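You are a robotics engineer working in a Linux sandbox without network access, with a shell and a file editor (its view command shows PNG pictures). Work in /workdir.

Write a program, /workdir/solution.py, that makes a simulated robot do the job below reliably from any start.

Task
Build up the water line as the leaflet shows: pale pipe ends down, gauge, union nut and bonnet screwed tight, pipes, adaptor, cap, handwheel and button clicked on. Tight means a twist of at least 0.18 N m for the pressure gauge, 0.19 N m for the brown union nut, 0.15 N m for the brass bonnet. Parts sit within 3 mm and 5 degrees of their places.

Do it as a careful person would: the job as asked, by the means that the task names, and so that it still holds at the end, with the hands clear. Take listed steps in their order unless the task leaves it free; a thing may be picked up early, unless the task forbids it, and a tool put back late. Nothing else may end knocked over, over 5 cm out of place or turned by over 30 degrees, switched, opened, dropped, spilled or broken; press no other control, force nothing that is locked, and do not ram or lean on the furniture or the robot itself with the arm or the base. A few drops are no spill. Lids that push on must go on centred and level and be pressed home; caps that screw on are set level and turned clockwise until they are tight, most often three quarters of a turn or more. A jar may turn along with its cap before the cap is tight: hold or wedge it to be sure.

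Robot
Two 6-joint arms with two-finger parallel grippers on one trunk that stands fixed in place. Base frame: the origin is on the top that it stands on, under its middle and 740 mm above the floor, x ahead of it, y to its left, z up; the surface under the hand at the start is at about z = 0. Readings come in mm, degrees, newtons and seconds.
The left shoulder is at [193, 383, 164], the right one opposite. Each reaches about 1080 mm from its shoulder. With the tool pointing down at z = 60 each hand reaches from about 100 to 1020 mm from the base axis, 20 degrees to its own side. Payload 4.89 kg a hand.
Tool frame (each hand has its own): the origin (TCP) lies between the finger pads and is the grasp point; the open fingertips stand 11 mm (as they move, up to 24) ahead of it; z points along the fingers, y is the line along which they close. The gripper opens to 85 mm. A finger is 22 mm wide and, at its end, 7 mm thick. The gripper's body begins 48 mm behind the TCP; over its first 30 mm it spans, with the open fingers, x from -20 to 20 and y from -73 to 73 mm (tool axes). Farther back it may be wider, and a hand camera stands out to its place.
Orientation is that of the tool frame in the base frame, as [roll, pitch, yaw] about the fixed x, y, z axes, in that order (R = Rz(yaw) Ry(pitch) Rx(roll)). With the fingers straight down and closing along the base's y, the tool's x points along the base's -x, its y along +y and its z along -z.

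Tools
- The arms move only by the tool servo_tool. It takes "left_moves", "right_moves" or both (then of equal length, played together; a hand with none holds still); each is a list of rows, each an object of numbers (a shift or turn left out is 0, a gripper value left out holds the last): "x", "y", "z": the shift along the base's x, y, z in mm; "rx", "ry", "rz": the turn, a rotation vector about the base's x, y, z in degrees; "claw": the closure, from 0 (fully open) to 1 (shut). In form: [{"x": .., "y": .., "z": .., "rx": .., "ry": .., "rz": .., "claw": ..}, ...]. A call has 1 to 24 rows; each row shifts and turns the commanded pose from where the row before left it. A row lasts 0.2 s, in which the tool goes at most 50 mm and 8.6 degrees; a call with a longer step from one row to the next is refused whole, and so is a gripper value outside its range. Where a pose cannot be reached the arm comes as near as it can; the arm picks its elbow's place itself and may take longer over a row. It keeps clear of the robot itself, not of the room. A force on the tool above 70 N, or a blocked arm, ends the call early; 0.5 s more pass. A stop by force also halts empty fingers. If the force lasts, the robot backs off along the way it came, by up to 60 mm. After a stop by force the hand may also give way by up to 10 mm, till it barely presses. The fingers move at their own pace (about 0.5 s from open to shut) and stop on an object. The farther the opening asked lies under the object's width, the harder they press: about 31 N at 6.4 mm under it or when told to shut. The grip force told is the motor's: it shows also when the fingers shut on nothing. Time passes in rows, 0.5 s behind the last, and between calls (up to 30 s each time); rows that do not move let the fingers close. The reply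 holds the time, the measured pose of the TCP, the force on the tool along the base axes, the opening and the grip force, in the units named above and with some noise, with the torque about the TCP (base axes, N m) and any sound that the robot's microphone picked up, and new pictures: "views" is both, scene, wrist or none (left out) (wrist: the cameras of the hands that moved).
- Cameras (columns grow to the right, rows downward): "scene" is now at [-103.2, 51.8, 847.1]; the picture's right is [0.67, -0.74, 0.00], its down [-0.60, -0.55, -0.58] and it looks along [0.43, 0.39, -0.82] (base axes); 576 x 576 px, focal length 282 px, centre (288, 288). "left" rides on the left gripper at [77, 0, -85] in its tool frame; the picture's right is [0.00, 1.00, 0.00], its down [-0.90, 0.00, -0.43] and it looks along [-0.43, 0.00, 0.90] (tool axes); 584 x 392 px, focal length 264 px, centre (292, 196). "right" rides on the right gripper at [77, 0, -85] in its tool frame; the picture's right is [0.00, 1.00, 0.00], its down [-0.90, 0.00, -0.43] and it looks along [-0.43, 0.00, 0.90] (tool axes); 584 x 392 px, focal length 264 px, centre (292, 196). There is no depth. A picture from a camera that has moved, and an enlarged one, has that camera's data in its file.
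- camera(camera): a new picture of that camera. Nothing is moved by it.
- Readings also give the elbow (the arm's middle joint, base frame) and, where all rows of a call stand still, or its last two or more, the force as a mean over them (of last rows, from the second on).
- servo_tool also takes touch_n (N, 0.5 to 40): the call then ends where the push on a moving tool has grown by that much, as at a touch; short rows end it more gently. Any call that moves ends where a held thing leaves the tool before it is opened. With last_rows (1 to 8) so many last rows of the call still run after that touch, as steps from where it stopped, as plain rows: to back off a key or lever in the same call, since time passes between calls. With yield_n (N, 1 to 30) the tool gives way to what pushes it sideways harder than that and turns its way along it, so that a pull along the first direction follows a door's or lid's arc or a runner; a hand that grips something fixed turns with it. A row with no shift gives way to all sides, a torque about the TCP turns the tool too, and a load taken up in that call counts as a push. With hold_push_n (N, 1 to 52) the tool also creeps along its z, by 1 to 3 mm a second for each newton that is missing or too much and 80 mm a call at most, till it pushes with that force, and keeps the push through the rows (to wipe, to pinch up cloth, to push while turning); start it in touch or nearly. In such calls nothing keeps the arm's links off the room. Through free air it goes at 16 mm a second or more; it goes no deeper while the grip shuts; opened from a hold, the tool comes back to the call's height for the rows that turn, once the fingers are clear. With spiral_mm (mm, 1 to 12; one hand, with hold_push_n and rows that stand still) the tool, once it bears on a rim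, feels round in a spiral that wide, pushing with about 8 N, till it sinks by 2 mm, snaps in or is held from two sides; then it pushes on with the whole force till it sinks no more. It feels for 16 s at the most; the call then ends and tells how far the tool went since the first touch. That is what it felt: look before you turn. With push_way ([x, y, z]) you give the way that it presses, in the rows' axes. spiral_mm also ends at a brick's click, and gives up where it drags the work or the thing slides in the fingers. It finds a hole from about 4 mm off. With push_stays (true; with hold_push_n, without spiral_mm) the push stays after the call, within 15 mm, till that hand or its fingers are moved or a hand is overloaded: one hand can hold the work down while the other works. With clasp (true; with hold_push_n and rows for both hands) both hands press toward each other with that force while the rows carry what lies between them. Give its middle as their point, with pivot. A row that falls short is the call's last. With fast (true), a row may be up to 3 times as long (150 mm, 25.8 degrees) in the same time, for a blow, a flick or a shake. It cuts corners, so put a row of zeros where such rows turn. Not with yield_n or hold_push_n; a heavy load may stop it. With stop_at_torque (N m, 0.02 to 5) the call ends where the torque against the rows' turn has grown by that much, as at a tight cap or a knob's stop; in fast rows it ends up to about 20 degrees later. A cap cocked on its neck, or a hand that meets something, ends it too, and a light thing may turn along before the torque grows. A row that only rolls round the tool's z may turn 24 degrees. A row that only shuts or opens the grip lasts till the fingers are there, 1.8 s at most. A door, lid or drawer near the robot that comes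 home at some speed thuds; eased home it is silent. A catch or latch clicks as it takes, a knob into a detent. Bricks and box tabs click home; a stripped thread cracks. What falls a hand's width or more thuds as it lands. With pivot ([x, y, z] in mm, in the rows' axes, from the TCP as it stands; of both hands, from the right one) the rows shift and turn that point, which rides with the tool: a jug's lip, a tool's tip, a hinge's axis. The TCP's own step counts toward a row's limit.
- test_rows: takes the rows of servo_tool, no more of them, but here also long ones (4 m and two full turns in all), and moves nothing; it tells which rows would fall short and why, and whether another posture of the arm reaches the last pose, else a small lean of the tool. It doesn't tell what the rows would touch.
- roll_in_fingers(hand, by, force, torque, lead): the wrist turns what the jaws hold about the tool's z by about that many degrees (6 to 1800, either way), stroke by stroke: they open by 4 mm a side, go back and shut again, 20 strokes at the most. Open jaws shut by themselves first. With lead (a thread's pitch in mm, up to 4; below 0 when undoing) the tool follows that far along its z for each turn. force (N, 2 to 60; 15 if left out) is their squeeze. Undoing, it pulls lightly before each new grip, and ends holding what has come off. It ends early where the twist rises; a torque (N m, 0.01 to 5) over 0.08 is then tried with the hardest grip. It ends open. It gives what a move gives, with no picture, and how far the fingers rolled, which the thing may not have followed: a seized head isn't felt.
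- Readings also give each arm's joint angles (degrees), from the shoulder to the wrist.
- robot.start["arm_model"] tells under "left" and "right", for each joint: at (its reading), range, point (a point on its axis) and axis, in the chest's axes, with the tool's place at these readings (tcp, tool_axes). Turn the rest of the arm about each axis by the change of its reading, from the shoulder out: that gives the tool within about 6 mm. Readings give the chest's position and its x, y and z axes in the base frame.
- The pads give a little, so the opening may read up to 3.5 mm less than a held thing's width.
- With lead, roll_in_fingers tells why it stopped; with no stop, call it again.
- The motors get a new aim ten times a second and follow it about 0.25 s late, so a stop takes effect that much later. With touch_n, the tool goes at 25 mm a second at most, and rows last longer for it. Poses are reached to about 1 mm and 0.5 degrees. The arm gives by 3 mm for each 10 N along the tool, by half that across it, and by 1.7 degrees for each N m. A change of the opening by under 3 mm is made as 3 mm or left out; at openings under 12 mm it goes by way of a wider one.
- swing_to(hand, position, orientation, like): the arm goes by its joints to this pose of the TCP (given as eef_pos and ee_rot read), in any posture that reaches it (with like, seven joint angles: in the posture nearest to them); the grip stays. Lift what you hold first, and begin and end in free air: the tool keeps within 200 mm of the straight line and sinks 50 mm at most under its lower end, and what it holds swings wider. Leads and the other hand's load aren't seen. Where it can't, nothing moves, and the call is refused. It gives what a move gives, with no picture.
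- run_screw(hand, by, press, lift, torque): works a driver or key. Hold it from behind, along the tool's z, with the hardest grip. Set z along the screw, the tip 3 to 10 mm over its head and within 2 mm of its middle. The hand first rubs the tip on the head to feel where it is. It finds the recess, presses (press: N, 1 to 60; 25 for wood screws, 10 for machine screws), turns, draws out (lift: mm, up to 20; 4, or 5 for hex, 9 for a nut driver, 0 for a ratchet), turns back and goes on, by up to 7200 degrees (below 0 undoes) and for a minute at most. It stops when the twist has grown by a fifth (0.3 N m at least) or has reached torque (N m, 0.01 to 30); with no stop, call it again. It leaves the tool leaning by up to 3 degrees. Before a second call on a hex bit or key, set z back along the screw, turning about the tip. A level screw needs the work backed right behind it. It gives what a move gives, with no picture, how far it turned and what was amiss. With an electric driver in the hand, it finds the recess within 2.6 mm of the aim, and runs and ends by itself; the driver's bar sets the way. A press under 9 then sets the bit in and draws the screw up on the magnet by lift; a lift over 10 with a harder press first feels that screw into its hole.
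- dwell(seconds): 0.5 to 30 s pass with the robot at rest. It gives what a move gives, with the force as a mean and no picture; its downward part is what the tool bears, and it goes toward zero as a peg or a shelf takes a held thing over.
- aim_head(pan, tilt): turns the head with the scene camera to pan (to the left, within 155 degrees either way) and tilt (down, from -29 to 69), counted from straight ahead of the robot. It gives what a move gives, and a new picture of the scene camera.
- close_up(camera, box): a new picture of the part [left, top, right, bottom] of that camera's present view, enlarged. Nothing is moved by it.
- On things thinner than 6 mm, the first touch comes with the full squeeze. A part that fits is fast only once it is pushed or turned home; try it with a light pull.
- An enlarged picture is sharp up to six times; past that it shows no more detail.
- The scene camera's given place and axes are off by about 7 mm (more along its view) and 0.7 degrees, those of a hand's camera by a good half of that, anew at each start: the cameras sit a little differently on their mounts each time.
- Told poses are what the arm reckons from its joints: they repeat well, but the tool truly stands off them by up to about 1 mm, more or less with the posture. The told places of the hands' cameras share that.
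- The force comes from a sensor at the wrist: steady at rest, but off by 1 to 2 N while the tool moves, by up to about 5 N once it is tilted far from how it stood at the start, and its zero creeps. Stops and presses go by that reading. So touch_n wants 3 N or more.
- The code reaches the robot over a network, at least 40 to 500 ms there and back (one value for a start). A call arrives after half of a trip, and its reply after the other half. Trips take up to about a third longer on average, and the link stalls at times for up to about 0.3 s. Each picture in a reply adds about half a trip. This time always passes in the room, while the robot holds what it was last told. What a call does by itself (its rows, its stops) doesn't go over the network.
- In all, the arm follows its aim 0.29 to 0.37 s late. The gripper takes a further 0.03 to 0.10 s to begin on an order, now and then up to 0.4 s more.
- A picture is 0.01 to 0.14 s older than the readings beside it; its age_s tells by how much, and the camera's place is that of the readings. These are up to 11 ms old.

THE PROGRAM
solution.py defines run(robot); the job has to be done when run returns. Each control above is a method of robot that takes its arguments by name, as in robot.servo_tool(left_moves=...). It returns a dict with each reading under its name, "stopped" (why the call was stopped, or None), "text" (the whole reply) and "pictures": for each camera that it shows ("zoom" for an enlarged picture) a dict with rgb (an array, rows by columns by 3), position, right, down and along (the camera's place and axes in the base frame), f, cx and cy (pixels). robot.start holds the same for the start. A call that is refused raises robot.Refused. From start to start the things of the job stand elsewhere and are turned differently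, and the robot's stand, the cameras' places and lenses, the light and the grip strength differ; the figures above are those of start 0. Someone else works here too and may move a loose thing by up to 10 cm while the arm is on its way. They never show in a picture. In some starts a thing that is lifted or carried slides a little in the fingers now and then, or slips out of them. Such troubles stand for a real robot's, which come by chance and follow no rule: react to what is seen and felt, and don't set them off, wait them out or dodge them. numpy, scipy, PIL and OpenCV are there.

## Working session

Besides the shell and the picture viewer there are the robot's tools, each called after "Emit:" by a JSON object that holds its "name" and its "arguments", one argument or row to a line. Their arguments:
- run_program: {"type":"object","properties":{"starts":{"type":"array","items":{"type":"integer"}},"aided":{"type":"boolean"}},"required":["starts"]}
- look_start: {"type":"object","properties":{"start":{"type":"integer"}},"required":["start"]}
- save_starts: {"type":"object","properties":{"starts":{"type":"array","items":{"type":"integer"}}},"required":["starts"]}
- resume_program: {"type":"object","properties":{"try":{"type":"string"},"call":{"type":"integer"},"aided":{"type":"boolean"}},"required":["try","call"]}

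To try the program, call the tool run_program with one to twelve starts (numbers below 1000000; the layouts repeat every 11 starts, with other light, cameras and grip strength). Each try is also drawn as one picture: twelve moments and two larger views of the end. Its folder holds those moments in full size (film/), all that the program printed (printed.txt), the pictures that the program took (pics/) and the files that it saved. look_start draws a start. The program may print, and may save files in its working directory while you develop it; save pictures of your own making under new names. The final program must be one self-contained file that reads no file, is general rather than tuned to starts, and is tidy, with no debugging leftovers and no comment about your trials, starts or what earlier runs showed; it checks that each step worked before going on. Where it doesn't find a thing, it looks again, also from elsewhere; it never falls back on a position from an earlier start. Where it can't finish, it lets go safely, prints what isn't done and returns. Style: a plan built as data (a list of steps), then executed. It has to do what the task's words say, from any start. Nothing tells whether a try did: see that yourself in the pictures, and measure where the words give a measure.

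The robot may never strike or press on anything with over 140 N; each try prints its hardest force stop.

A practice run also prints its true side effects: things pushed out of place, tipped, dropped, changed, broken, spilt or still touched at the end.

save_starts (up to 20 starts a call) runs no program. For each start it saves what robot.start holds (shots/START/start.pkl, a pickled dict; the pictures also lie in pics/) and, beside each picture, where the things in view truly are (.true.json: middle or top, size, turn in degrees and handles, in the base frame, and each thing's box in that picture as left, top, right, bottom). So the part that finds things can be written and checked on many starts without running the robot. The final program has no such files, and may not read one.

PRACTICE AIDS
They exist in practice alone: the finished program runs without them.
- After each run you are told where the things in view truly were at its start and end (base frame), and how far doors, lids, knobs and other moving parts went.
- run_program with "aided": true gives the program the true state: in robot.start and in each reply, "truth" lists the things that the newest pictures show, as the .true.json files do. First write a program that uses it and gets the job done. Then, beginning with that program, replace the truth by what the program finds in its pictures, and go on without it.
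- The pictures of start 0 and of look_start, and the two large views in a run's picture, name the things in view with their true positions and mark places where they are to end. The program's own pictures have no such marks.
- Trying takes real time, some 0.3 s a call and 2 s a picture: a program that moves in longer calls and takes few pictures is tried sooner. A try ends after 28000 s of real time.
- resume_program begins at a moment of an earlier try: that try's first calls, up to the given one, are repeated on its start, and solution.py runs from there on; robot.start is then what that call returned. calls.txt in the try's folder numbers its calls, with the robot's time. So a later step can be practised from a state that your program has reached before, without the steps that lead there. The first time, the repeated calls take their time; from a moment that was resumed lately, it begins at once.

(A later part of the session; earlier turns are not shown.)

```bash
cd /workdir; cat src/10_head.py src/20_shape.py src/30_data.py src/40_arm.py
```

```text
"""Builds up the water line of the leaflet with the arm that stands nearest to its manifold.

Every part is a solid of revolution. Its outline serves to find it in the hand camera's pictures, to measure
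its pose (on the bench, in the fingers and on the line), to choose grips and to keep the arm clear of it.
Lengths are in mm and angles in degrees. A pose is a 4 x 4 matrix; a part's origin is the middle of the end
that goes down, and its z runs along its axis.
"""
import heapq
from contextlib import contextmanager
from dataclasses import dataclass
from functools import cache, cached_property
from itertools import islice

import cv2
import numpy as np
from scipy import ndimage
from scipy.optimize import least_squares
from scipy.spatial.distance import cdist
from scipy.spatial.transform import Rotation

UP = np.array([0.0, 0.0, 1.0])


class Trouble(Exception):
    """An attempt went wrong; the step looks again and starts over."""


# ---------------------------------------------------------------- poses

def pose(shift=(0, 0, 0), turn=(0, 0, 0)):
    """The pose with this position and this rotation vector."""
    result = np.eye(4)
    result[:3, :3] = Rotation.from_rotvec(turn, degrees=True).as_matrix()
    result[:3, 3] = shift
    return result


def spin(angle):
    return pose(turn=(0, 0, angle))


def pitch(angle):
    return pose(turn=(0, angle, 0))


def along(length):
    return pose((0, 0, length))


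def about(centre, angle):
    """The turn about the upright line through a point."""
    return pose(centre) @ spin(angle) @ pose(-centre)


def sites(rows):
    """The upright poses for rows of x, y, z and heading."""
    rows = np.asarray(rows, float)
    frames = np.tile(np.eye(4), (len(rows), 1, 1))
    frames[:, :3, :3] = Rotation.from_rotvec(rows[:, 3:] * UP, degrees=True).as_matrix()
    frames[:, :3, 3] = rows[:, :3]
    return frames


def invert(frame):
    return np.linalg.inv(frame)


def apply(frame, points):
    return np.asarray(points, float) @ frame[:3, :3].T + frame[:3, 3]


def apply_all(frames, points):
    """The points in each of many poses."""
    return points @ frames[:, :3, :3].swapaxes(1, 2) + frames[:, None, :3, 3]


def placed(frame, edges):
    """Points and directions in a pose."""
    return apply(frame, edges[0]), edges[1] @ frame[:3, :3].T


def difference(start, end):
    """Shift and rotation vector, in base axes, that lead from one pose to another."""
    turn = Rotation.from_matrix(end[:3, :3] @ start[:3, :3].T).as_rotvec(degrees=True)
    return np.r_[end[:3, 3] - start[:3, 3], turn]


def lean(frame):
    """Angle between a pose's z and the vertical."""
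    return float(np.degrees(np.arccos(np.clip(frame[2, 2], -1, 1))))


def spun_like(frame, other):
    """A pose, turned about its own z to lie as near as it can to another."""
    between = frame[:3, :3].T @ other[:3, :3]
    return frame @ spin(np.degrees(np.arctan2(between[1, 0] - between[0, 1], between[0, 0] + between[1, 1])))


def slant(tool):
    """Angle between the fingers and straight down."""
    return 180 - lean(tool)


def norm(vectors):
    return np.linalg.norm(vectors, axis=-1)


def unit(vectors):
    return vectors / np.maximum(norm(vectors), 1e-9)[..., None]


def dot(a, b):
    return np.sum(a * b, axis=-1)


def lattice(*axes):
    """All combinations of the given coordinates, one a row."""
    return np.stack(np.meshgrid(*axes, indexing="ij"), -1).reshape(-1, len(axes)).astype(float)


def segment_distance(points, start, end):
    way = end - start
    share = np.clip(dot(points - start, way) / dot(way, way), 0, 1)
    return norm(points - start - share[..., None] * way)


# ---------------------------------------------------------------- shapes

# How each material differs from the bench in log(red / green), log(blue / green) and log(brightness): mean, spread
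COLOURS = (
    ("bench", (0.00, 0.00, 0.00), (0.03, 0.03, 0.25)),
    ("bench", (0.02, -0.01, -0.55), (0.035, 0.035, 0.30)),
    ("brown", (0.45, -0.17, -0.60), (0.06, 0.06, 0.45)),
    ("brown", (0.33, -0.04, -0.03), (0.06, 0.04, 0.18)),
    ("pale", (0.23, 0.00, 0.30), (0.04, 0.05, 0.20)),
    ("blue", (-0.38, 0.46, -0.10), (0.17, 0.09, 0.40)),
    ("brass", (0.24, -0.41, -0.60), (0.08, 0.12, 0.45)),
    ("brass", (0.21, -0.16, 0.15), (0.04, 0.09, 0.25)),
    ("red", (0.85, -0.02, -0.15), (0.20, 0.07, 0.35)),
    ("orange", (0.52, -0.13, 0.18), (0.10, 0.10, 0.20)),
    ("black", (0.09, 0.10, -0.75), (0.03, 0.04, 0.30)),
    ("white", (0.08, 0.12, 0.55), (0.03, 0.035, 0.18)),
    ("steel", (0.08, 0.08, -0.05), (0.045, 0.055, 0.45)),
    ("wood", (0.25, -0.15, -0.05), (0.035, 0.045, 0.22)),
)
MATERIALS = list(dict.fromkeys(name for name, _, _ in COLOURS))


def revolve(section, angle):
    """Points or vectors (radial, axial) turned about the axis by angles in radians."""
    radial, axial = np.asarray(section, float).T
    return np.stack(np.broadcast_arrays(radial * np.cos(angle), radial * np.sin(angle), axial), -1)


class Shape:
    """A solid of revolution, from its outline: (radius, height, material up to the next corner), anticlockwise.

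    rough lists the corners that are truly ribbed or six-sided; their edges are trusted less.
    """

    CELL = 0.2

    def __init__(self, *outline, rough=()):
        self.corners = np.array([corner[:2] for corner in outline], float)
        self.materials = np.array([MATERIALS.index(corner[2]) for corner in outline])
        self.radius, self.height = self.corners.max(0)
        self.middle = np.array([0, 0, self.height / 2])
        self.reach = float(norm(self.corners - [0, self.height / 2]).max())
        self.faces = list(zip(self.corners, np.roll(self.corners, -1, 0)))
        self.trust = np.where(np.isin(np.arange(len(outline)), rough), 0.3, 1.0)

    @cached_property
    def section(self):
        """Material of each cell of the half section, 0 for air."""
        pixels = np.rint(self.corners / self.CELL + [0, 1]).astype(np.int32)
        size = pixels.max(0)[::-1] + 2
        solid = cv2.fillPoly(np.zeros(size, np.uint8), [pixels], 1)
        skin = np.zeros(size, np.uint8)
        for a, b, material in zip(pixels, np.roll(pixels, -1, 0), self.materials):
            if a[0] + b[0] > 0:
                cv2.line(skin, a.tolist(), b.tolist(), int(material))
        nearest = ndimage.distance_transform_edt(skin == 0, return_distances=False, return_indices=True)
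        return skin[tuple(nearest)] * solid

    @cached_property
    def core(self):
        """The half section less a thin skin, so that a surface does not hide itself."""
        return cv2.erode((self.section > 0).astype(np.uint8), np.ones((3, 3), np.uint8))

    def _look_up(self, table, points):
        row = np.clip(points[..., 2] / self.CELL + 1.5, 0, table.shape[0] - 1).astype(int)
        column = np.minimum(np.hypot(points[..., 0], points[..., 1]) / self.CELL + 0.5, table.shape[1] - 1)
        return table[row, column.astype(int)]

    def cast(self, eye, rays):
        """The material that each ray from the eye meets first, 0 for none."""
        depth = dot(self.middle - eye, rays)[:, None] + np.arange(-self.reach, self.reach, 0.8)
        met = self._look_up(self.section, eye + depth[..., None] * rays[:, None])
        return met[np.arange(len(met)), (met > 0).argmax(1)]

    @cached_property
    def looks(self):
        """How the shape looks from afar, at each five degrees off its axis, on a plane across the line of sight.

        Gives points of a lattice followed by points on edges, the materials at the first (0: the band about the
        outline; -1: tells nothing), and the directions of the second.
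        """
        fine, sides = (self.reach + 6) / 22, np.arange(-22, 23)
        across, kept = lattice(sides, sides) * fine, lattice(sides, sides) @ [1, 3] % 10 == 0
        looks = []
        for angle in range(0, 181, 5):
            frame = pose(self.middle) @ pitch(angle)
            eye = apply(frame, [0, 0, 400])
            met = self.cast(eye, unit(apply(frame, np.c_[across, 0 * kept]) - eye)).astype(np.int32)
            gap = ndimage.distance_transform_edt(met.reshape(len(sides), -1) == 0).ravel() * fine
            points, directions = placed(invert(frame), self.edges(eye))
            some = np.searchsorted(np.cumsum(norm(directions)), np.linspace(0.01, 0.99, 60) * norm(directions).sum())
            points = points[some, :2] / (1 - points[some, 2:] / 400)
            looks.append((np.float32(np.r_[across[kept], points]),
                          np.where((gap == 0) | ((gap > 1.8) & (gap < 6.5)), met, -1)[kept],
                          np.float32(directions[some, :2])))
        return [np.array(series) for series in zip(*looks)]

    @cached_property
    def main(self):
        """The materials that make up a good share of what is seen."""
        areas = np.bincount(self.looks[1][self.looks[1] > 0])
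        return np.flatnonzero(areas > 0.15 * areas.sum())

    def look(self, frames, eye, project):
        """The looks in these poses, as they fall in a picture: pixels with materials, and pixels with directions."""
        middles, axes = frames[:, :3] @ np.r_[self.middle, 1], frames[:, :3, 2]
        sight = unit(eye - middles)
        second = unit(np.cross(axes, sight) + [1e-6, 0, 0])
        centres = project(middles)
        basis = np.float32(np.stack([project(middles + way) - centres for way in (np.cross(second, sight), second)], 1))
        angles = np.degrees(np.arccos(np.clip(dot(axes, sight), -1, 1)))
        points, materials, directions = (series[np.rint(angles / 5).astype(int)] for series in self.looks)
        areas, edges = np.split(np.float32(centres[:, None]) + points @ basis, [materials.shape[1]], 1)
        return areas, materials, edges, directions @ basis

    def hides(self, eye, points):
        steps = np.arange(0.7, 2 * self.reach, 0.7)[:, None]
        return self._look_up(self.core, points[:, None] + steps * unit(eye - points)[:, None]).any(1)

    @cached_property
    def rims(self):
        """Points round each corner, their directions, the normals of the faces there, and which are creases."""
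        normals = unit(np.roll(self.corners, -1, 0) - self.corners)[:, ::-1] * [1, -1]
        creases = (dot(normals, np.roll(normals, 1, 0)) < 0.82) | (self.materials != np.roll(self.materials, 1))
        counts = np.where(self.corners[:, 0] > 0, 24 + 2 * self.corners[:, 0], 0).astype(int)
        corner = np.repeat(np.arange(len(counts)), counts)
        angle = np.concatenate([np.linspace(0, 2 * np.pi, count, endpoint=False) for count in counts])
        faces = np.stack([revolve(normals[corner - 1], angle), revolve(normals[corner], angle)])
        ways = revolve([1, 0], angle + np.pi / 2) * self.trust[corner, None]
        return revolve(self.corners[corner], angle), ways, faces, creases[corner]

    def edges(self, eye):
        """Points and directions (as long as their trust) of the rims and flanks that show as edges from the eye."""
        rims, ways, faces, creases = self.rims
        facing = (dot(faces, eye - rims) > 0).sum(0)
        shown = (facing == 1) | (creases & (facing == 2))
        points, directions = [rims[shown]], [ways[shown]]
        for (start, end), trust in zip(self.faces, np.maximum(self.trust, np.roll(self.trust, -1))):
            widening, rise = end - start
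            grazing = (rise * start[0] + widening * (eye[2] - start[1])) / (rise * np.hypot(*eye[:2]) + 1e-9)
            if rise > 1 and start[0] > 0 and abs(grazing) < 1:
                flank = np.linspace(start, end, int(rise / 1.5) + 3)[1:-1]
                for angle in np.arctan2(eye[1], eye[0]) + np.array([-1, 1]) * np.arccos(grazing):
                    points.append(revolve(flank, angle))
                    directions.append(np.tile(trust * revolve(unit(end - start), angle), (len(flank), 1)))
        points, directions = np.concatenate(points), np.concatenate(directions)
        seen = ~self.hides(eye, points)
        return points[seen], directions[seen]

    def skin(self, spacing):
        """Points all over the surface."""
        rings = np.concatenate([np.linspace(a, b, int(norm(b - a) / spacing) + 2)[:-1] for a, b in self.faces])
        counts = (2 * np.pi * rings[:, 0] / spacing).astype(int) + 1
        angles = [np.linspace(0, 2 * np.pi, count, endpoint=False) for count in counts]
        return revolve(np.repeat(rings, counts, 0), np.concatenate(angles))

    def resting(self, leaning):
        """The pose on a level surface through the origin, with the middle over it and the axis leaning toward x."""
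        frame = pitch(leaning) @ pose(-self.middle)
        lowest = frame[2, 3] + np.min(self.corners[:, 1] * frame[2, 2] - self.corners[:, 0] * abs(frame[0, 2]))
        return along(-lowest) @ frame

    @cached_property
    def weight(self):
        """Height of the centre of mass."""
        row, column = np.nonzero(self.section)
        return np.average((row - 1) * self.CELL, weights=column)

    @cached_property
    def settles(self):
        """For each whole degree of lean, the lean to which the shape falls when it is let go on a level surface."""
        angles = np.radians(np.arange(181))[:, None]
        height = np.max((self.weight - self.corners[:, 1]) * np.cos(angles) + self.corners[:, 0] * np.sin(angles), 1)
        leans = np.arange(181)
        for _ in range(180):
            around = np.clip(leans[:, None] + np.arange(-3, 4), 0, 180)
            leans = around[np.arange(181), height[around].argmin(1)]
        return leans

    @property
    def rests(self):
        return np.unique(self.settles)


# ---------------------------------------------------------------- the kit

@dataclass(frozen=True, eq=False)
class Part:
    name: str
    shape: Shape
    bands: tuple          # where fingers may hold it: (lowest height, highest height, width); the first is for fitting
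    tips: float           # the fingertips' height on the part when it is held from above for fitting
    squeeze: float = 85   # how far under its width the jaws are told to shut
    soft: bool = False    # whether the grip squashes it

    @cached_property
    def skin(self):
        return self.shape.skin(1.4)


def pipe(name, length, tips):
    outline = Shape((11, 0, "pale"), (12.5, 0.5, "pale"), (12.5, 20, "brown"), (12.5, length - 0.2, "brown"),
                    (11, length, "brown"))
    return Part(name, outline, ((2, length - 1, 25),), tips)


LONG_PIPE = pipe("long brown pipe", 85, tips=62)
SHORT_PIPE = pipe("short brown pipe", 52, tips=30)
ADAPTOR = Part("blue adaptor", Shape(
    (12.8, 0, "blue"), (17, 0, "blue"), (16.9, 30, "blue"), (10.2, 30, "brass"), (10, 42.6, "brass"),
    (6, 42.6, "brass"), (6, 18, "blue"), (12.8, 18, "blue"), rough=[2]), ((0, 30, 34),), tips=10)
STRAINER = Part("orange strainer washer", Shape(
    (0, 0, "steel"), (5, 0, "steel"), (5.3, 12.3, "orange"), (9.3, 12.3, "orange"), (9.4, 16, "orange"),
    (3.9, 16, "orange"), (3.9, 12, "black"), (0, 12, "black")), ((12, 16, 18.5),), tips=11, squeeze=3)
GAUGE = Part("pressure gauge", Shape(
    (10, 0, "brass"), (15.4, 0, "brass"), (15.4, 17, "brass"), (6.7, 17, "brass"), (6.7, 24, "black"),
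    (24, 24, "black"), (26, 26, "black"), (26.3, 41, "steel"), (26.5, 46, "steel"), (24.5, 46.4, "white"),
    (0, 46.4, "white"), (0, 14, "brass"), (10, 14, "brass"), rough=[0, 1, 2, 3, 4, 12]), ((26, 46, 52.5),), tips=27)
GASKET = Part("black union gasket", Shape(
    (9, 0, "black"), (12, 0, "black"), (12, 7.2, "black"), (18, 7.2, "black"), (18, 11.2, "black"),
    (8.9, 11, "black")), ((7, 11, 36),), tips=6, squeeze=12, soft=True)
TAIL = Part("brown union tail", Shape(
    (6, 0, "brown"), (8.2, 0, "brown"), (8.5, 5.5, "brown"), (18.5, 5.5, "brown"), (18.5, 9.8, "brown"),
    (16, 10.1, "brown"), (16, 35, "brown"), (12.75, 35, "brown"), (12.75, 17, "brown"), (6, 17, "brown")),
    ((11, 35, 31.5), (5, 10, 37)), tips=16)
NUT = Part("brown union nut", Shape(
    (20.7, 0, "brown"), (26.5, 0, "brown"), (26.6, 20.8, "brown"), (25, 23, "brown"), (16.6, 23, "brown"),
    (16.7, 18.7, "brown"), (20.7, 18.7, "brown"), rough=[1, 2]), ((0, 21, 53),), tips=5)
CAP = Part("white test cap", Shape(
    (12.8, 0, "white"), (16.3, 0, "white"), (16.3, 20.5, "white"), (14.1, 24.2, "white"), (0, 24.2, "white"),
    (0, 19.5, "white"), (12.8, 19.5, "white")), ((0, 22, 32.5),), tips=7)
JUMPER = Part("brass jumper", Shape(
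    (0, 0, "red"), (8.6, 0, "red"), (8.7, 3, "brass"), (9, 4.8, "brass"), (3, 5.2, "brass"), (3, 28.8, "brass"),
    (0, 29, "brass")), ((6, 29, 6), (0, 5, 18)), tips=20)
BONNET = Part("brass bonnet", Shape(
    (4.2, 0, "brass"), (9.7, 0, "brass"), (10, 8, "brass"), (14.1, 8, "brass"), (14.1, 22, "brass"),
    (4.2, 22, "brass"), (4.3, 56.5, "brass"), (0, 56.5, "brass"), (0, 20, "brass"), (4.2, 20, "brass"),
    rough=[3, 4]), ((8, 22, 31), (24, 57, 9)), tips=11)
DOME = Part("chrome cover dome", Shape(
    (24, 0, "steel"), (26.1, 0, "steel"), (25.3, 10, "steel"), (24, 18, "steel"), (17, 22.4, "steel"),
    (5.1, 23, "steel"), (5.1, 20, "steel"), (17, 19.5, "steel"), (22, 17, "steel")), ((0, 11, 52),), tips=2.5)
HANDWHEEL = Part("red handwheel", Shape(
    (4.7, 0, "red"), (8.5, 0, "red"), (8.5, 10, "red"), (23.3, 10, "red"), (23.5, 20, "red"), (22, 22.2, "red"),
    (5.4, 21.6, "red"), (5.4, 16, "red"), (0, 16, "red"), (0, 13, "red"), (4.7, 13, "red"), rough=[3, 4]),
    ((10, 21, 46),), tips=7)
BUTTON = Part("blue index button", Shape(
    (0, 0, "blue"), (4.7, 0, "blue"), (4.7, 4.7, "blue"), (8.4, 4.7, "blue"), (8.5, 11.8, "blue"), (7, 13.4, "blue"),
    (0, 13.4, "blue")), ((5, 12, 17),), tips=6)

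PARTS = (LONG_PIPE, SHORT_PIPE, ADAPTOR, STRAINER, GAUGE, GASKET, TAIL, NUT, CAP, JUMPER, BONNET, DOME,
         HANDWHEEL, BUTTON)


@dataclass(frozen=True, eq=False)
class Port:
    """An upright opening of the manifold, whose origin is on the bench under its middle and whose y runs along it."""
    offset: float
    outer: float
    inner: float

    RIM = 70.2
    middle, reach = np.array([0, 0, RIM]), 20

    @property
    def frame(self):
        return pose((0, self.offset, 0))

    @cached_property
    def shape(self):
        return Shape((self.inner, 0, "brown"), (self.outer, 0, "brown"), (self.outer, self.RIM, "brown"),
                     (self.inner, self.RIM, "brown"))

    def edges(self, eye):
        points, directions = self.shape.edges(eye)
        rim = points[:, 2] == self.RIM
        return points[rim], directions[rim]


VALVE, UNION, TEE = PORTS = Port(-95, 14.6, 10.65), Port(0, 19.1, 12.25), Port(95, 16.3, 12.8)


class Rims:
    """The rims of all three ports, as one model."""
    middle, reach = Port.middle, 115

    @staticmethod
    def edges(eye):
        rims = [placed(port.frame, port.edges(eye - port.frame[:3, 3])) for port in PORTS]
        return [np.concatenate(series) for series in zip(*rims)]


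BOARD = (40, 140, 20)      # half width, half length and height of the manifold's board
RUN = (17, 136, 56)        # the same of the pipe run on it


# ---------------------------------------------------------------- the arm

CAMERA = np.array([77.0, 0.0, -85.0])      # in the tool frame
FINGERS_DOWN = pitch(180)


def fingertips(opening):
    """How far the fingertips stand ahead of the TCP."""
    return float(np.sqrt(57 ** 2 - (opening / 2 - 4.5) ** 2) - 31.5)


def balls(points, radius):
    return np.c_[points, np.full(len(points), radius)]


def gaps(bodies, other):
    """How far each of many bodies of balls keeps from another one."""
    spans = (cdist(body[:, :3], other[:, :3]) - other[:, 3] - body[:, 3:] for body in bodies)
    return np.array([span.min(initial=np.inf) for span in spans])


def pad_points(opening):
    """Points on the two fingers, in the tool frame."""
    half, tip = opening / 2, fingertips(opening)
    pad = lattice(np.linspace(-11, 11, 7), half + np.array([0, 3.5, 7]), tip - np.array([0, 8, 20, 36]))
    back = lattice([-8, -3, 3, 8], [half + 13], tip - np.array([6, 16, 28]))
    finger = np.r_[pad, back]
    return np.r_[finger, finger * [1, -1, 1]]


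def hand_balls(opening):
    """Balls (x, y, z, radius) that fill the hand behind the fingers, with its camera, in the tool frame."""
    half, tip = opening / 2, fingertips(opening)
    links = np.array([[0, half + 12, tip - 42], [0, half + 17, tip - 52], [0, 0.7 * half + 27, 0.5 * tip - 66],
                      [0, 0.45 * half + 37, -80], [0, half / 2 + 6, tip - 58], [0, 20, -62], [0, 0, -62]])
    links = np.r_[links + [7, 0, 0], links - [7, 0, 0]]
    return np.r_[balls(np.r_[links, links * [1, -1, 1]], 14),
                 balls(lattice([0], [0], [-110, -140, -175, -210, -242, -265]), 46),
                 balls(lattice([68, 88], [-12, 12], [-97, -115]), 19),
                 balls(lattice([-43], [-10, 10], [-94, -120]), 19)]


def lowest_of_hand(tool, opening):
    hand = np.r_[hand_balls(opening), balls(pad_points(opening), -2)]
    return float(np.min(apply(tool, hand[:, :3])[:, 2] - hand[:, 3]))


class Arm:
    """Kinematics of one six-joint arm. Joint values come as rows of six; the left arm mirrors the right one."""

    UPPER, FORE, OFFSET, WRIST, TOOL, LINK = 425.0, 392.0, 134.0, 100.0, 242.0, 72.0
    LOW, HIGH = np.array([-165, -80, 12, -60, 18, -171]), np.array([165, 100, 162, 265, 162, 171])
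    MAST = np.array([[-65.0, 0, 0], [-90.0, 0, 600]])

    def __init__(self, side, start):
        self.shoulder = np.array(start["chest position"]) + start["arm_model"][side]["point"][0]
        self.mirror = np.array([1, 1 if side == "right" else -1, 1])
        self.wrist = 1      # the sign of the fifth joint; at -1 the wrist stands over a hand that points ahead

    def _links(self, joints):
        pan, lift, elbow, bend, swing, roll = np.radians(joints).T[..., None]
        ahead = np.c_[np.cos(pan), np.sin(pan), 0 * pan]
        aside = np.cross(UP, ahead)
        dip = lift + elbow - bend
        link = ahead * np.cos(dip) - UP * np.sin(dip)
        z = aside * np.cos(swing) - (UP * np.cos(dip) + ahead * np.sin(dip)) * np.sin(swing)
        x = -link * np.cos(roll) - np.cross(z, link) * np.sin(roll)
        upper = self.UPPER * (ahead * np.sin(lift) + UP * np.cos(lift))
        fore = self.FORE * (ahead * np.sin(lift + elbow) + UP * np.cos(lift + elbow))
        return [vector * self.mirror for vector in (aside, upper, fore, link, x, z)]

    def tool(self, joints):
        """The tool's pose for each row of joint values."""
        aside, upper, fore, link, x, z = self._links(joints)
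        tcp = self.shoulder + upper + fore + self.OFFSET * aside + self.WRIST * link + self.TOOL * z
        frames = np.tile(np.eye(4), (len(joints), 1, 1))
        frames[:, :3] = np.stack([x, np.cross(z, x), z, tcp], -1)
        return frames

    def joints(self, frames):
        """Joint values for each tool pose, elbow up; a row of NaN where it is out of reach."""
        frames = np.asarray(frames)
        x, z = frames[:, :3, 0] * self.mirror, frames[:, :3, 2] * self.mirror
        centre = (frames[:, :3, 3] - self.shoulder) * self.mirror - self.TOOL * z
        with np.errstate(invalid="ignore"):
            span = np.hypot(centre[:, 0], centre[:, 1])
            pan = np.arctan2(centre[:, 1], centre[:, 0]) - np.arcsin(self.OFFSET / span)
            ahead = np.c_[np.cos(pan), np.sin(pan), 0 * pan]
            swing = self.wrist * np.arccos(dot(z, np.cross(UP, ahead)))
            dip = np.arctan2(-self.wrist * dot(z, ahead), -self.wrist * z[:, 2])
            link = ahead * np.cos(dip)[:, None] - UP * np.sin(dip)[:, None]
            out, up = dot(centre - self.WRIST * link, ahead), centre[:, 2] - self.WRIST * link[:, 2]
            elbow = np.arccos((out ** 2 + up ** 2 - self.UPPER ** 2 - self.FORE ** 2) / (2 * self.UPPER * self.FORE))
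            lift = np.arctan2(out, up) - np.arctan2(self.FORE * np.sin(elbow), self.UPPER + self.FORE * np.cos(elbow))
            roll = np.arctan2(-dot(x, np.cross(z, link)), -dot(x, link))
            joints = np.degrees(np.c_[pan, lift, elbow, lift + elbow - dip, swing, roll])
            values = joints * [1, 1, 1, 1, self.wrist, 1]
            joints[~((values > self.LOW) & (values < self.HIGH)).all(1) | (span < self.OFFSET + 20)] = np.nan
        return joints

    def link_balls(self, joints):
        """Centres of balls of the radius LINK that fill the arm from the elbow to the wrist."""
        aside, upper, fore, link = self._links(joints)[:4]
        shares = [(0, 138, 0), (0, 60, 0), (0, 0, 0), (0.2, 0, 0), (0.4, 0, 0), (0.6, 0, 0), (0.8, 0, 0),
                  (1.03, -10, 0), (1, 60, 0), (1, 134, -20), (1, 134, 40)]
        return np.stack([self.shoulder + upper + a * fore + b * aside + c * link for a, b, c in shares], 1)

    def body(self, joints, opening):
        """For each row of joint values, balls (x, y, z, radius) that fill the whole arm with room to spare."""
        aside, upper = self._links(joints)[:2]
        shares = np.r_[[[0, 0, -100], [0, 0, 0], [0, 70, 0]], lattice([0, 0.25, 0.5, 0.75], [138], [0])]
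        near = np.stack([self.shoulder + a * upper + b * aside + c * UP for a, b, c in shares], 1)
        fingers = lattice([-5, 5], np.array([-1, 1]) * (opening / 2 + 5), fingertips(opening) - np.array([6, 18, 30]))
        hand = np.r_[hand_balls(opening), balls(fingers, 10)]
        centres = np.concatenate([apply_all(self.tool(joints), hand[:, :3]), near, self.link_balls(joints)], 1)
        radii = np.r_[hand[:, 3], np.full(centres.shape[1] - len(hand), self.LINK + 8)]
        return np.dstack([centres, np.tile(radii, (len(joints), 1))])

    def covers(self, joints, points):
        """Which of the points (one list for each row of joint values) lie in the base, shoulder or upper arm."""
        aside, upper = (vector[:, None] for vector in self._links(joints)[:2])
        root = self.shoulder + 138 * aside
        return (segment_distance(points, self.shoulder * [1, 1, 0], self.shoulder) < 78) \
            | (segment_distance(points, self.shoulder, root) < 72) | (segment_distance(points, root, root + upper) < 72)

    def self_gap(self, joints, opening):
        """How much nearer the controller lets the arm come to the robot's own body."""
        aside, upper, fore, link, x, z = (vector[:, None] for vector in self._links(joints))
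        wrist = self.shoulder + upper + fore + self.OFFSET * aside
        hand = np.array([[0, opening / 2 + 2, 2, 25], [0, -opening / 2 - 2, 2, 25], [84, 0, -102, 23],
                         [0, opening / 5 + 33, -53, 37], [0, -opening / 5 - 33, -53, 37], [0, 0, -150, 47],
                         [0, 0, -215, 47], [0, 0, -280, 47], [-43, 0, -110, 21]])
        centres = wrist + self.WRIST * link + hand[:, :1] * x + hand[:, 1:2] * np.cross(z, x) \
            + (self.TOOL + hand[:, 2:3]) * z
        centres = np.concatenate([centres, wrist + np.array([[13], [94]]) * link], 1)
        radii = np.r_[hand[:, 3], 75, 75]
        root = self.shoulder + 136 * aside
        body = np.minimum(segment_distance(centres, root, root + upper) - 78.5,
                          segment_distance(centres, self.shoulder * [1, 1, 0], self.shoulder) - 89)
        body = np.minimum(body, segment_distance(centres, *self.MAST) - 50) - radii
        forearm = segment_distance(centres[:, :5], self.shoulder + upper, self.shoulder + upper + fore) - 50 - radii[:5]
        elbow = self.shoulder + upper + np.array([[0], [70], [140]]) * aside
        mast = segment_distance(np.concatenate([elbow, elbow[:, 2:] - 0.3 * upper], 1), *self.MAST) - 90
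        return np.concatenate([body, forearm, mast], 1).min(1)
```

```bash
cd /workdir; cat src/85_fit.py src/90_plan.py
```

```text
# ---------------------------------------------------------------- fitting

class Fitter:
    """Carries out the steps of the plan."""

    ATTEMPTS = 8
    SPARE_TWIST = 1.8      # how many times the asked twist a thread is given

    def __init__(self, scout):
        self.scout, self.bench, self.porter = scout, scout.bench, Porter(scout)
        self.snaps = 0

    @property
    def hand(self):
        return self.scout.hand

    @property
    def height(self):
        """How high the held part is over the bench."""
        return self.porter.frame[2, 3] - self.bench.level

    def seat(self, step):
        return self.bench.port(step.port) @ along(step.seat)

    def do(self, step):
        for _ in range(self.ATTEMPTS):
            try:
                if step.part not in self.bench.places:
                    raise Trouble(f"the {step.part.name} is not to be seen")
                if step.joint == "screw" and self.entered(step, self.bench.places[step.part]):
                    self.regrip(step)
                else:
                    self.bring(step)
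                getattr(self, step.joint)(step)
                return self.check(step)
            except Trouble as trouble:
                print(f"{step.part.name}: {trouble}; looking again")
                self.recover(step)
        raise Trouble(f"the {step.part.name} would not go on")

    def entered(self, step, frame):
        """Whether a part in this pose has gone into its joint."""
        local = invert(self.bench.port(step.port)) @ frame
        return norm(local[:2, 3]) < 4 and lean(local) < 8 and step.seat - 6 < local[2, 3] < step.meets + 2

    def bring(self, step):
        """Fetches the part, lines it up by sight and lowers it into its joint, feeling for the way where it catches."""
        hand, porter, level = self.hand, self.porter, self.bench.level
        porter.fetch(step.part)
        guide = step.guides[0]
        top = guide.shape.height + (self.bench.places[guide][2, 3] - level if guide in PARTS else 0)
        port = self.bench.port(step.port)
        turns = np.arange(0, 360, 15)
        if step.joint == "screw":
            turns = max(self.stretches(step, self.seat(step) @ invert(porter.held)), key=len)
        target = porter.carry(np.array([port @ spin(turn) for turn in turns]), (step.seat, top + 60))
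        axes = [self.scout.receiver(guide, (step.part.shape, porter.frame)) for guide in step.guides]
        entry, end = (pose((*(axis - port[:2, 3]), 0)) @ target @ invert(porter.held) for axis in (axes[0], axes[-1]))
        self.snaps = hand.snaps
        if hand.follow([along(top + 6) @ entry], 5, rest=1, touch_n=5):
            raise Trouble(f"the {step.part.name} met something over its place")
        hand.aim = hand.pose
        way = [(top + 3, entry), (min(top, step.meets + 12), entry), (min(top, step.meets + 5), end), (step.meets - 5, end)]
        hand.follow([along(height) @ tool for height, tool in way], 1.0, rest=1, touch_n=4)
        for _ in range(3):
            if self.height < step.meets + 2:
                return
            hand.servo([np.zeros(6)] * 2, hold_push_n=6, spiral_mm=3)
            hand.follow([along(0.5) @ hand.aim], rest=1)
            if self.height > step.meets:
                hand.press(self.height - step.meets + 4, 5)
        raise Trouble(f"the {step.part.name} doesn't find its way in")

    def set(self, step):
        if self.height > step.seat + 1:
            self.hand.press(self.height - step.seat + 3, 9)
        self.porter.let_go()

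    def click(self, step):
        """Pushes the part till it snaps; if the grip is too weak for that, the fingertips press on its top."""
        hand, part = self.hand, step.part
        if hand.snaps == self.snaps:
            hand.press(self.height - step.seat + 9, 22)
        held = self.porter.held
        self.porter.let_go()
        if hand.snaps == self.snaps:
            corners = part.shape.corners
            opening = max(0, 2 * corners[corners[:, 1] > part.shape.height - 0.7, 0].max() - 10)
            above = along(part.shape.height + fingertips(opening) + 8) @ FINGERS_DOWN
            tool = spun_like(pose((*(hand.pose @ held)[:2, 3], self.bench.level + step.meets)) @ above, hand.pose)
            hand.grip(opening)
            hand.settle(tool, 12)
            hand.press(step.meets - step.seat + 24, 34)
            hand.settle(along(40) @ tool, 12)

    def screw(self, step):
        """Turns the part till it is tight; what it screws onto is held for the last of it, if that might turn along."""
        thread = 360 * (step.meets - step.seat) / step.lead
        if step.steadied is None:
            return self.wind(step, 1.6 * thread, self.SPARE_TWIST * step.twist)
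        self.wind(step, 1.1 * thread)
        with self.steadying(step):
            self.regrip(step)
            self.wind(step, 0.7 * thread, self.SPARE_TWIST * step.twist)

    def stretches(self, step, tool):
        """The stretches of turn about the port's axis, from this pose, over which the open hand stays clear."""
        angles, centre = np.arange(-360, 361, 15), self.bench.port(step.port)[:3, 3]
        joints = self.hand.arm.joints([about(centre, angle) @ tool for angle in angles])
        clear = self.scout.planner([step.part]).clear(joints, step.part.bands[0][2] + PLAY, 4)
        return np.split(angles[clear], 1 + np.flatnonzero((np.diff(angles[clear]) > 15) | (np.abs(np.diff(joints[clear, 5])) > 40)))

    def regrip(self, step):
        """Grips a part that is on its thread, where the hand has most room to turn it."""
        part, grip = step.part, fitting_grip(step.part)
        self.bench.places[part] = pose(self.bench.places[part][:3, 3])
        turns = max(self.stretches(step, self.bench.places[part] @ grip.frame), key=len)
        takes = self.porter.takes(part, [grip], turns) if len(turns) else []
        if not takes or not self.porter.take(part, *takes[0][1:]):
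            raise Trouble(f"there is no room to turn the {part.name}")

    def wind(self, step, limit, twist=None):
        """Turns the held part clockwise, stroke by stroke, up to a twist (or till it is snug), and lets go."""
        hand, porter = self.hand, self.porter
        centre, start, travel = porter.frame[:3, 3], hand.pose, max(0, self.height - step.seat)
        room = next((turns for turns in self.stretches(step, along(-travel) @ start) if 0 in turns), [0])
        low = max(room[0], min(0, room[-1] - 120), -120)
        high = min(room[-1], low + 120)
        if high - low < 30:
            raise Trouble(f"there is no room to turn the {step.part.name}")
        at, turned, snug_at, idle = 0.0, 0.0, -np.inf, hand.read("moment")[2]
        while turned < limit:
            if at < low + 4:
                hand.grip(porter.grip.width + PLAY)
                hand.aim = hand.pose
                height = start[2, 3] - min(travel, step.lead * turned / 360)
                hand.follow([pose((*centre[:2], height)) @ spin(high) @ pose(-start[:3, 3]) @ start], rest=1)
                at, idle = high, hand.read("moment")[2]
                hand.grip(0)
            gentle, before = turned < snug_at + 24, hand.pose
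            angles = np.array([-3]) if gentle else np.linspace(0, low - at, int((at - low) / 8.2) + 2)[1:]
            stopped = hand.follow([along(step.lead * angle / 360) @ about(centre, angle) @ hand.aim for angle in angles],
                                  rest=1, **({} if gentle else {"stop_at_torque": 0.1}))
            change, load = difference(before, hand.pose), hand.read("moment")[2] - idle
            at, turned = at + change[5], turned - min(change[5], -1)
            if gentle and load > (twist or 0.07):
                break
            if stopped or load > 0.05:
                snug_at = turned
            elif change[5] < -40:
                centre[:2] = before[:2, 3] + np.linalg.solve(np.eye(2) - spin(change[5])[:2, :2], change[:2])
        porter.let_go()
        if twist and turned >= limit:
            raise Trouble(f"the {step.part.name} doesn't get tight")

    def holding_pose(self, step):
        """Where the hand can hold the steadied part from the side and leave the other one room to turn."""
        hand, bench, turner, (low, high, width) = self.hand, self.bench, self.scout.other.arm, step.steadied.bands[0]
        column = [part for part, frame in bench.places.items() if norm(frame[:2, 3] - self.seat(step)[:2, 3]) < 6]
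        middle = pose(apply(bench.places[step.steadied], (0.6 * low + 0.4 * high) * UP))
        tools = np.array([middle @ spin(heading) @ FINGERS_DOWN @ pitch(side * angle) @ along(11 - fingertips(width))
                          for heading, side, angle in lattice(np.arange(0, 360, 5), [-1, 1], [60, 67, 75, 82, 90])])
        stops = tools[:, None] @ np.array([along(-back) for back in (0, 30, 60)])
        costs = self.scout.planner(column).rate(stops, width + PLAY, hand.joints)
        grip = fitting_grip(step.part)
        turning = turner.joints([self.seat(step) @ spin(turn) @ grip.frame for turn in range(0, 360, 30)])
        turning = turner.body(turning[np.isfinite(turning[:, 0])], grip.width + PLAY)
        for index in np.flatnonzero(np.isfinite(costs)):
            room = np.median(gaps(turning, hand.arm.body(hand.arm.joints(tools[[index]]), width)[0]))
            costs[index] -= 3 * min(room, 20) if room > 5 else -np.inf
        if not np.isfinite(costs.min()):
            raise Trouble(f"there is no room to hold the {step.steadied.name}")
        return tools[costs.argmin()]

    @contextmanager
    def steadying(self, step):
        """Has the other hand hold the steadied part meanwhile."""
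        scout, holder, width = self.scout, self.scout.other, step.steadied.bands[0][2]
        scout.park()
        scout.change_hands()
        try:
            tool = self.holding_pose(step)
            scout.go(tool @ along(-60), opening=width + PLAY)
            if holder.follow([tool], 4, rest=1, touch_n=7):
                raise Trouble(f"the fingers met something at the {step.steadied.name}")
            holder.aim = holder.pose
            for opening in (width + 4, 0):
                holder.grip(opening)
                holder.follow([holder.pose], rest=1)
            if not holder.holds(width):
                raise Trouble(f"the fingers missed the {step.steadied.name}")
            scout.change_hands()
            yield
        finally:
            if self.hand is not holder:
                self.free_hand(step)
                scout.park()
                scout.change_hands()
            if holder.opening > scout.NARROW + 3:
                holder.grip(width + PLAY)
            scout.back_off()
            scout.park()
            scout.change_hands()

    def check(self, step):
        """Looks whether the part sits in its place."""
        seat = self.seat(step)
        frame, support = self.scout.on_line(step.part, seat, 6)
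        miss = apply(invert(seat), frame[:3, 3])
        if support < 0.45 or norm(miss) > 2.8 or lean(frame) > 4.5:
            raise Trouble(f"the {step.part.name} doesn't sit in its place")
        self.bench.places[step.part] = seat
        self.bench.fitted.append(step.part)

    def free_hand(self, step):
        """Lets go of what is held, in its joint or else on a free spot, and draws the hand back from where it is."""
        hand, porter = self.hand, self.porter
        hand.aim = hand.pose
        hand.servo([np.zeros(6)])
        if porter.part is not None and self.entered(step, porter.frame) and step.joint != "set":
            porter.let_go()
        elif porter.part is not None and hand.holds(porter.grip.width):
            porter.put_away()
        else:
            porter.part = None
            self.scout.back_off()

    def recover(self, step):
        """Frees the hand and finds the part again, on the line or on the bench."""
        scout, bench, part = self.scout, self.bench, step.part
        last = self.porter.frame if self.porter.part is not None else bench.places.get(part)
        self.free_hand(step)
        last = bench.places.get(part, last)
        if last is not None and norm(last[:2, 3] - self.seat(step)[:2, 3]) < 25:
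            bench.places[part] = along(10) @ self.seat(step)
            frame, support = scout.on_line(part, along(8) @ self.seat(step), 14)
            if support > 0.55:
                bench.places[part] = frame
                return
        scout.chart(scout.survey(11, None if last is None else last[:3, 3] * [1, 1, 0]))
# ---------------------------------------------------------------- the plan

@dataclass(frozen=True)
class Step:
    part: Part
    joint: str            # "set", "click" or "screw"
    port: Port
    guides: tuple         # what it is lined up with, as it comes down
    meets: float          # the part's height over the bench where its joint begins to resist
    seat: float           # and where it is home
    lead: float = 0       # of a thread
    twist: float = 0      # that counts as tight, in N m
    steadied: Part = None


PLAN = (
    Step(JUMPER, "set", VALVE, (VALVE,), meets=54.0, seat=54.0),
    Step(GASKET, "set", UNION, (UNION,), meets=66.0, seat=63.3),
    Step(LONG_PIPE, "click", TEE, (TEE,), meets=53.5, seat=52.3),
    Step(BONNET, "screw", VALVE, (JUMPER, VALVE), meets=66.3, seat=61.3, lead=1.8, twist=0.15),
    Step(TAIL, "set", UNION, (GASKET,), meets=72.0, seat=69.2),
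    Step(ADAPTOR, "click", TEE, (LONG_PIPE,), meets=132.0, seat=119.0),
    Step(DOME, "set", VALVE, (BONNET,), meets=64.0, seat=64.0),
    Step(NUT, "screw", UNION, (TAIL,), meets=67.9, seat=60.5, lead=2.5, twist=0.19),
    Step(STRAINER, "set", TEE, (ADAPTOR,), meets=152.0, seat=150.0),
    Step(GAUGE, "screw", TEE, (STRAINER,), meets=159.2, seat=153.2, lead=2.1, twist=0.18, steadied=ADAPTOR),
    Step(HANDWHEEL, "click", VALVE, (BONNET,), meets=106.0, seat=104.2),
    Step(SHORT_PIPE, "click", UNION, (TAIL,), meets=87.5, seat=86.2),
    Step(BUTTON, "click", VALVE, (HANDWHEEL,), meets=123.0, seat=122.0),
    Step(CAP, "click", UNION, (SHORT_PIPE,), meets=121.5, seat=120.2),
)


def run(robot):
    scout = Scout(robot)
    fitter, step = Fitter(scout), PLAN[0]
    try:
        scout.begin()
        for step in PLAN:
            fitter.do(step)
    except Trouble as trouble:
        print(f"Stopped: {trouble}.")
    for action in (lambda: fitter.free_hand(step), scout.park):
        try:
            action()
        except Trouble as trouble:
            print(f"The hand may not be clear: {trouble}.")
    left = [step.part.name for step in PLAN if step.part not in scout.bench.fitted]
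    print(f"Not done: {', '.join(left)}." if left else "The water line is built.")
```

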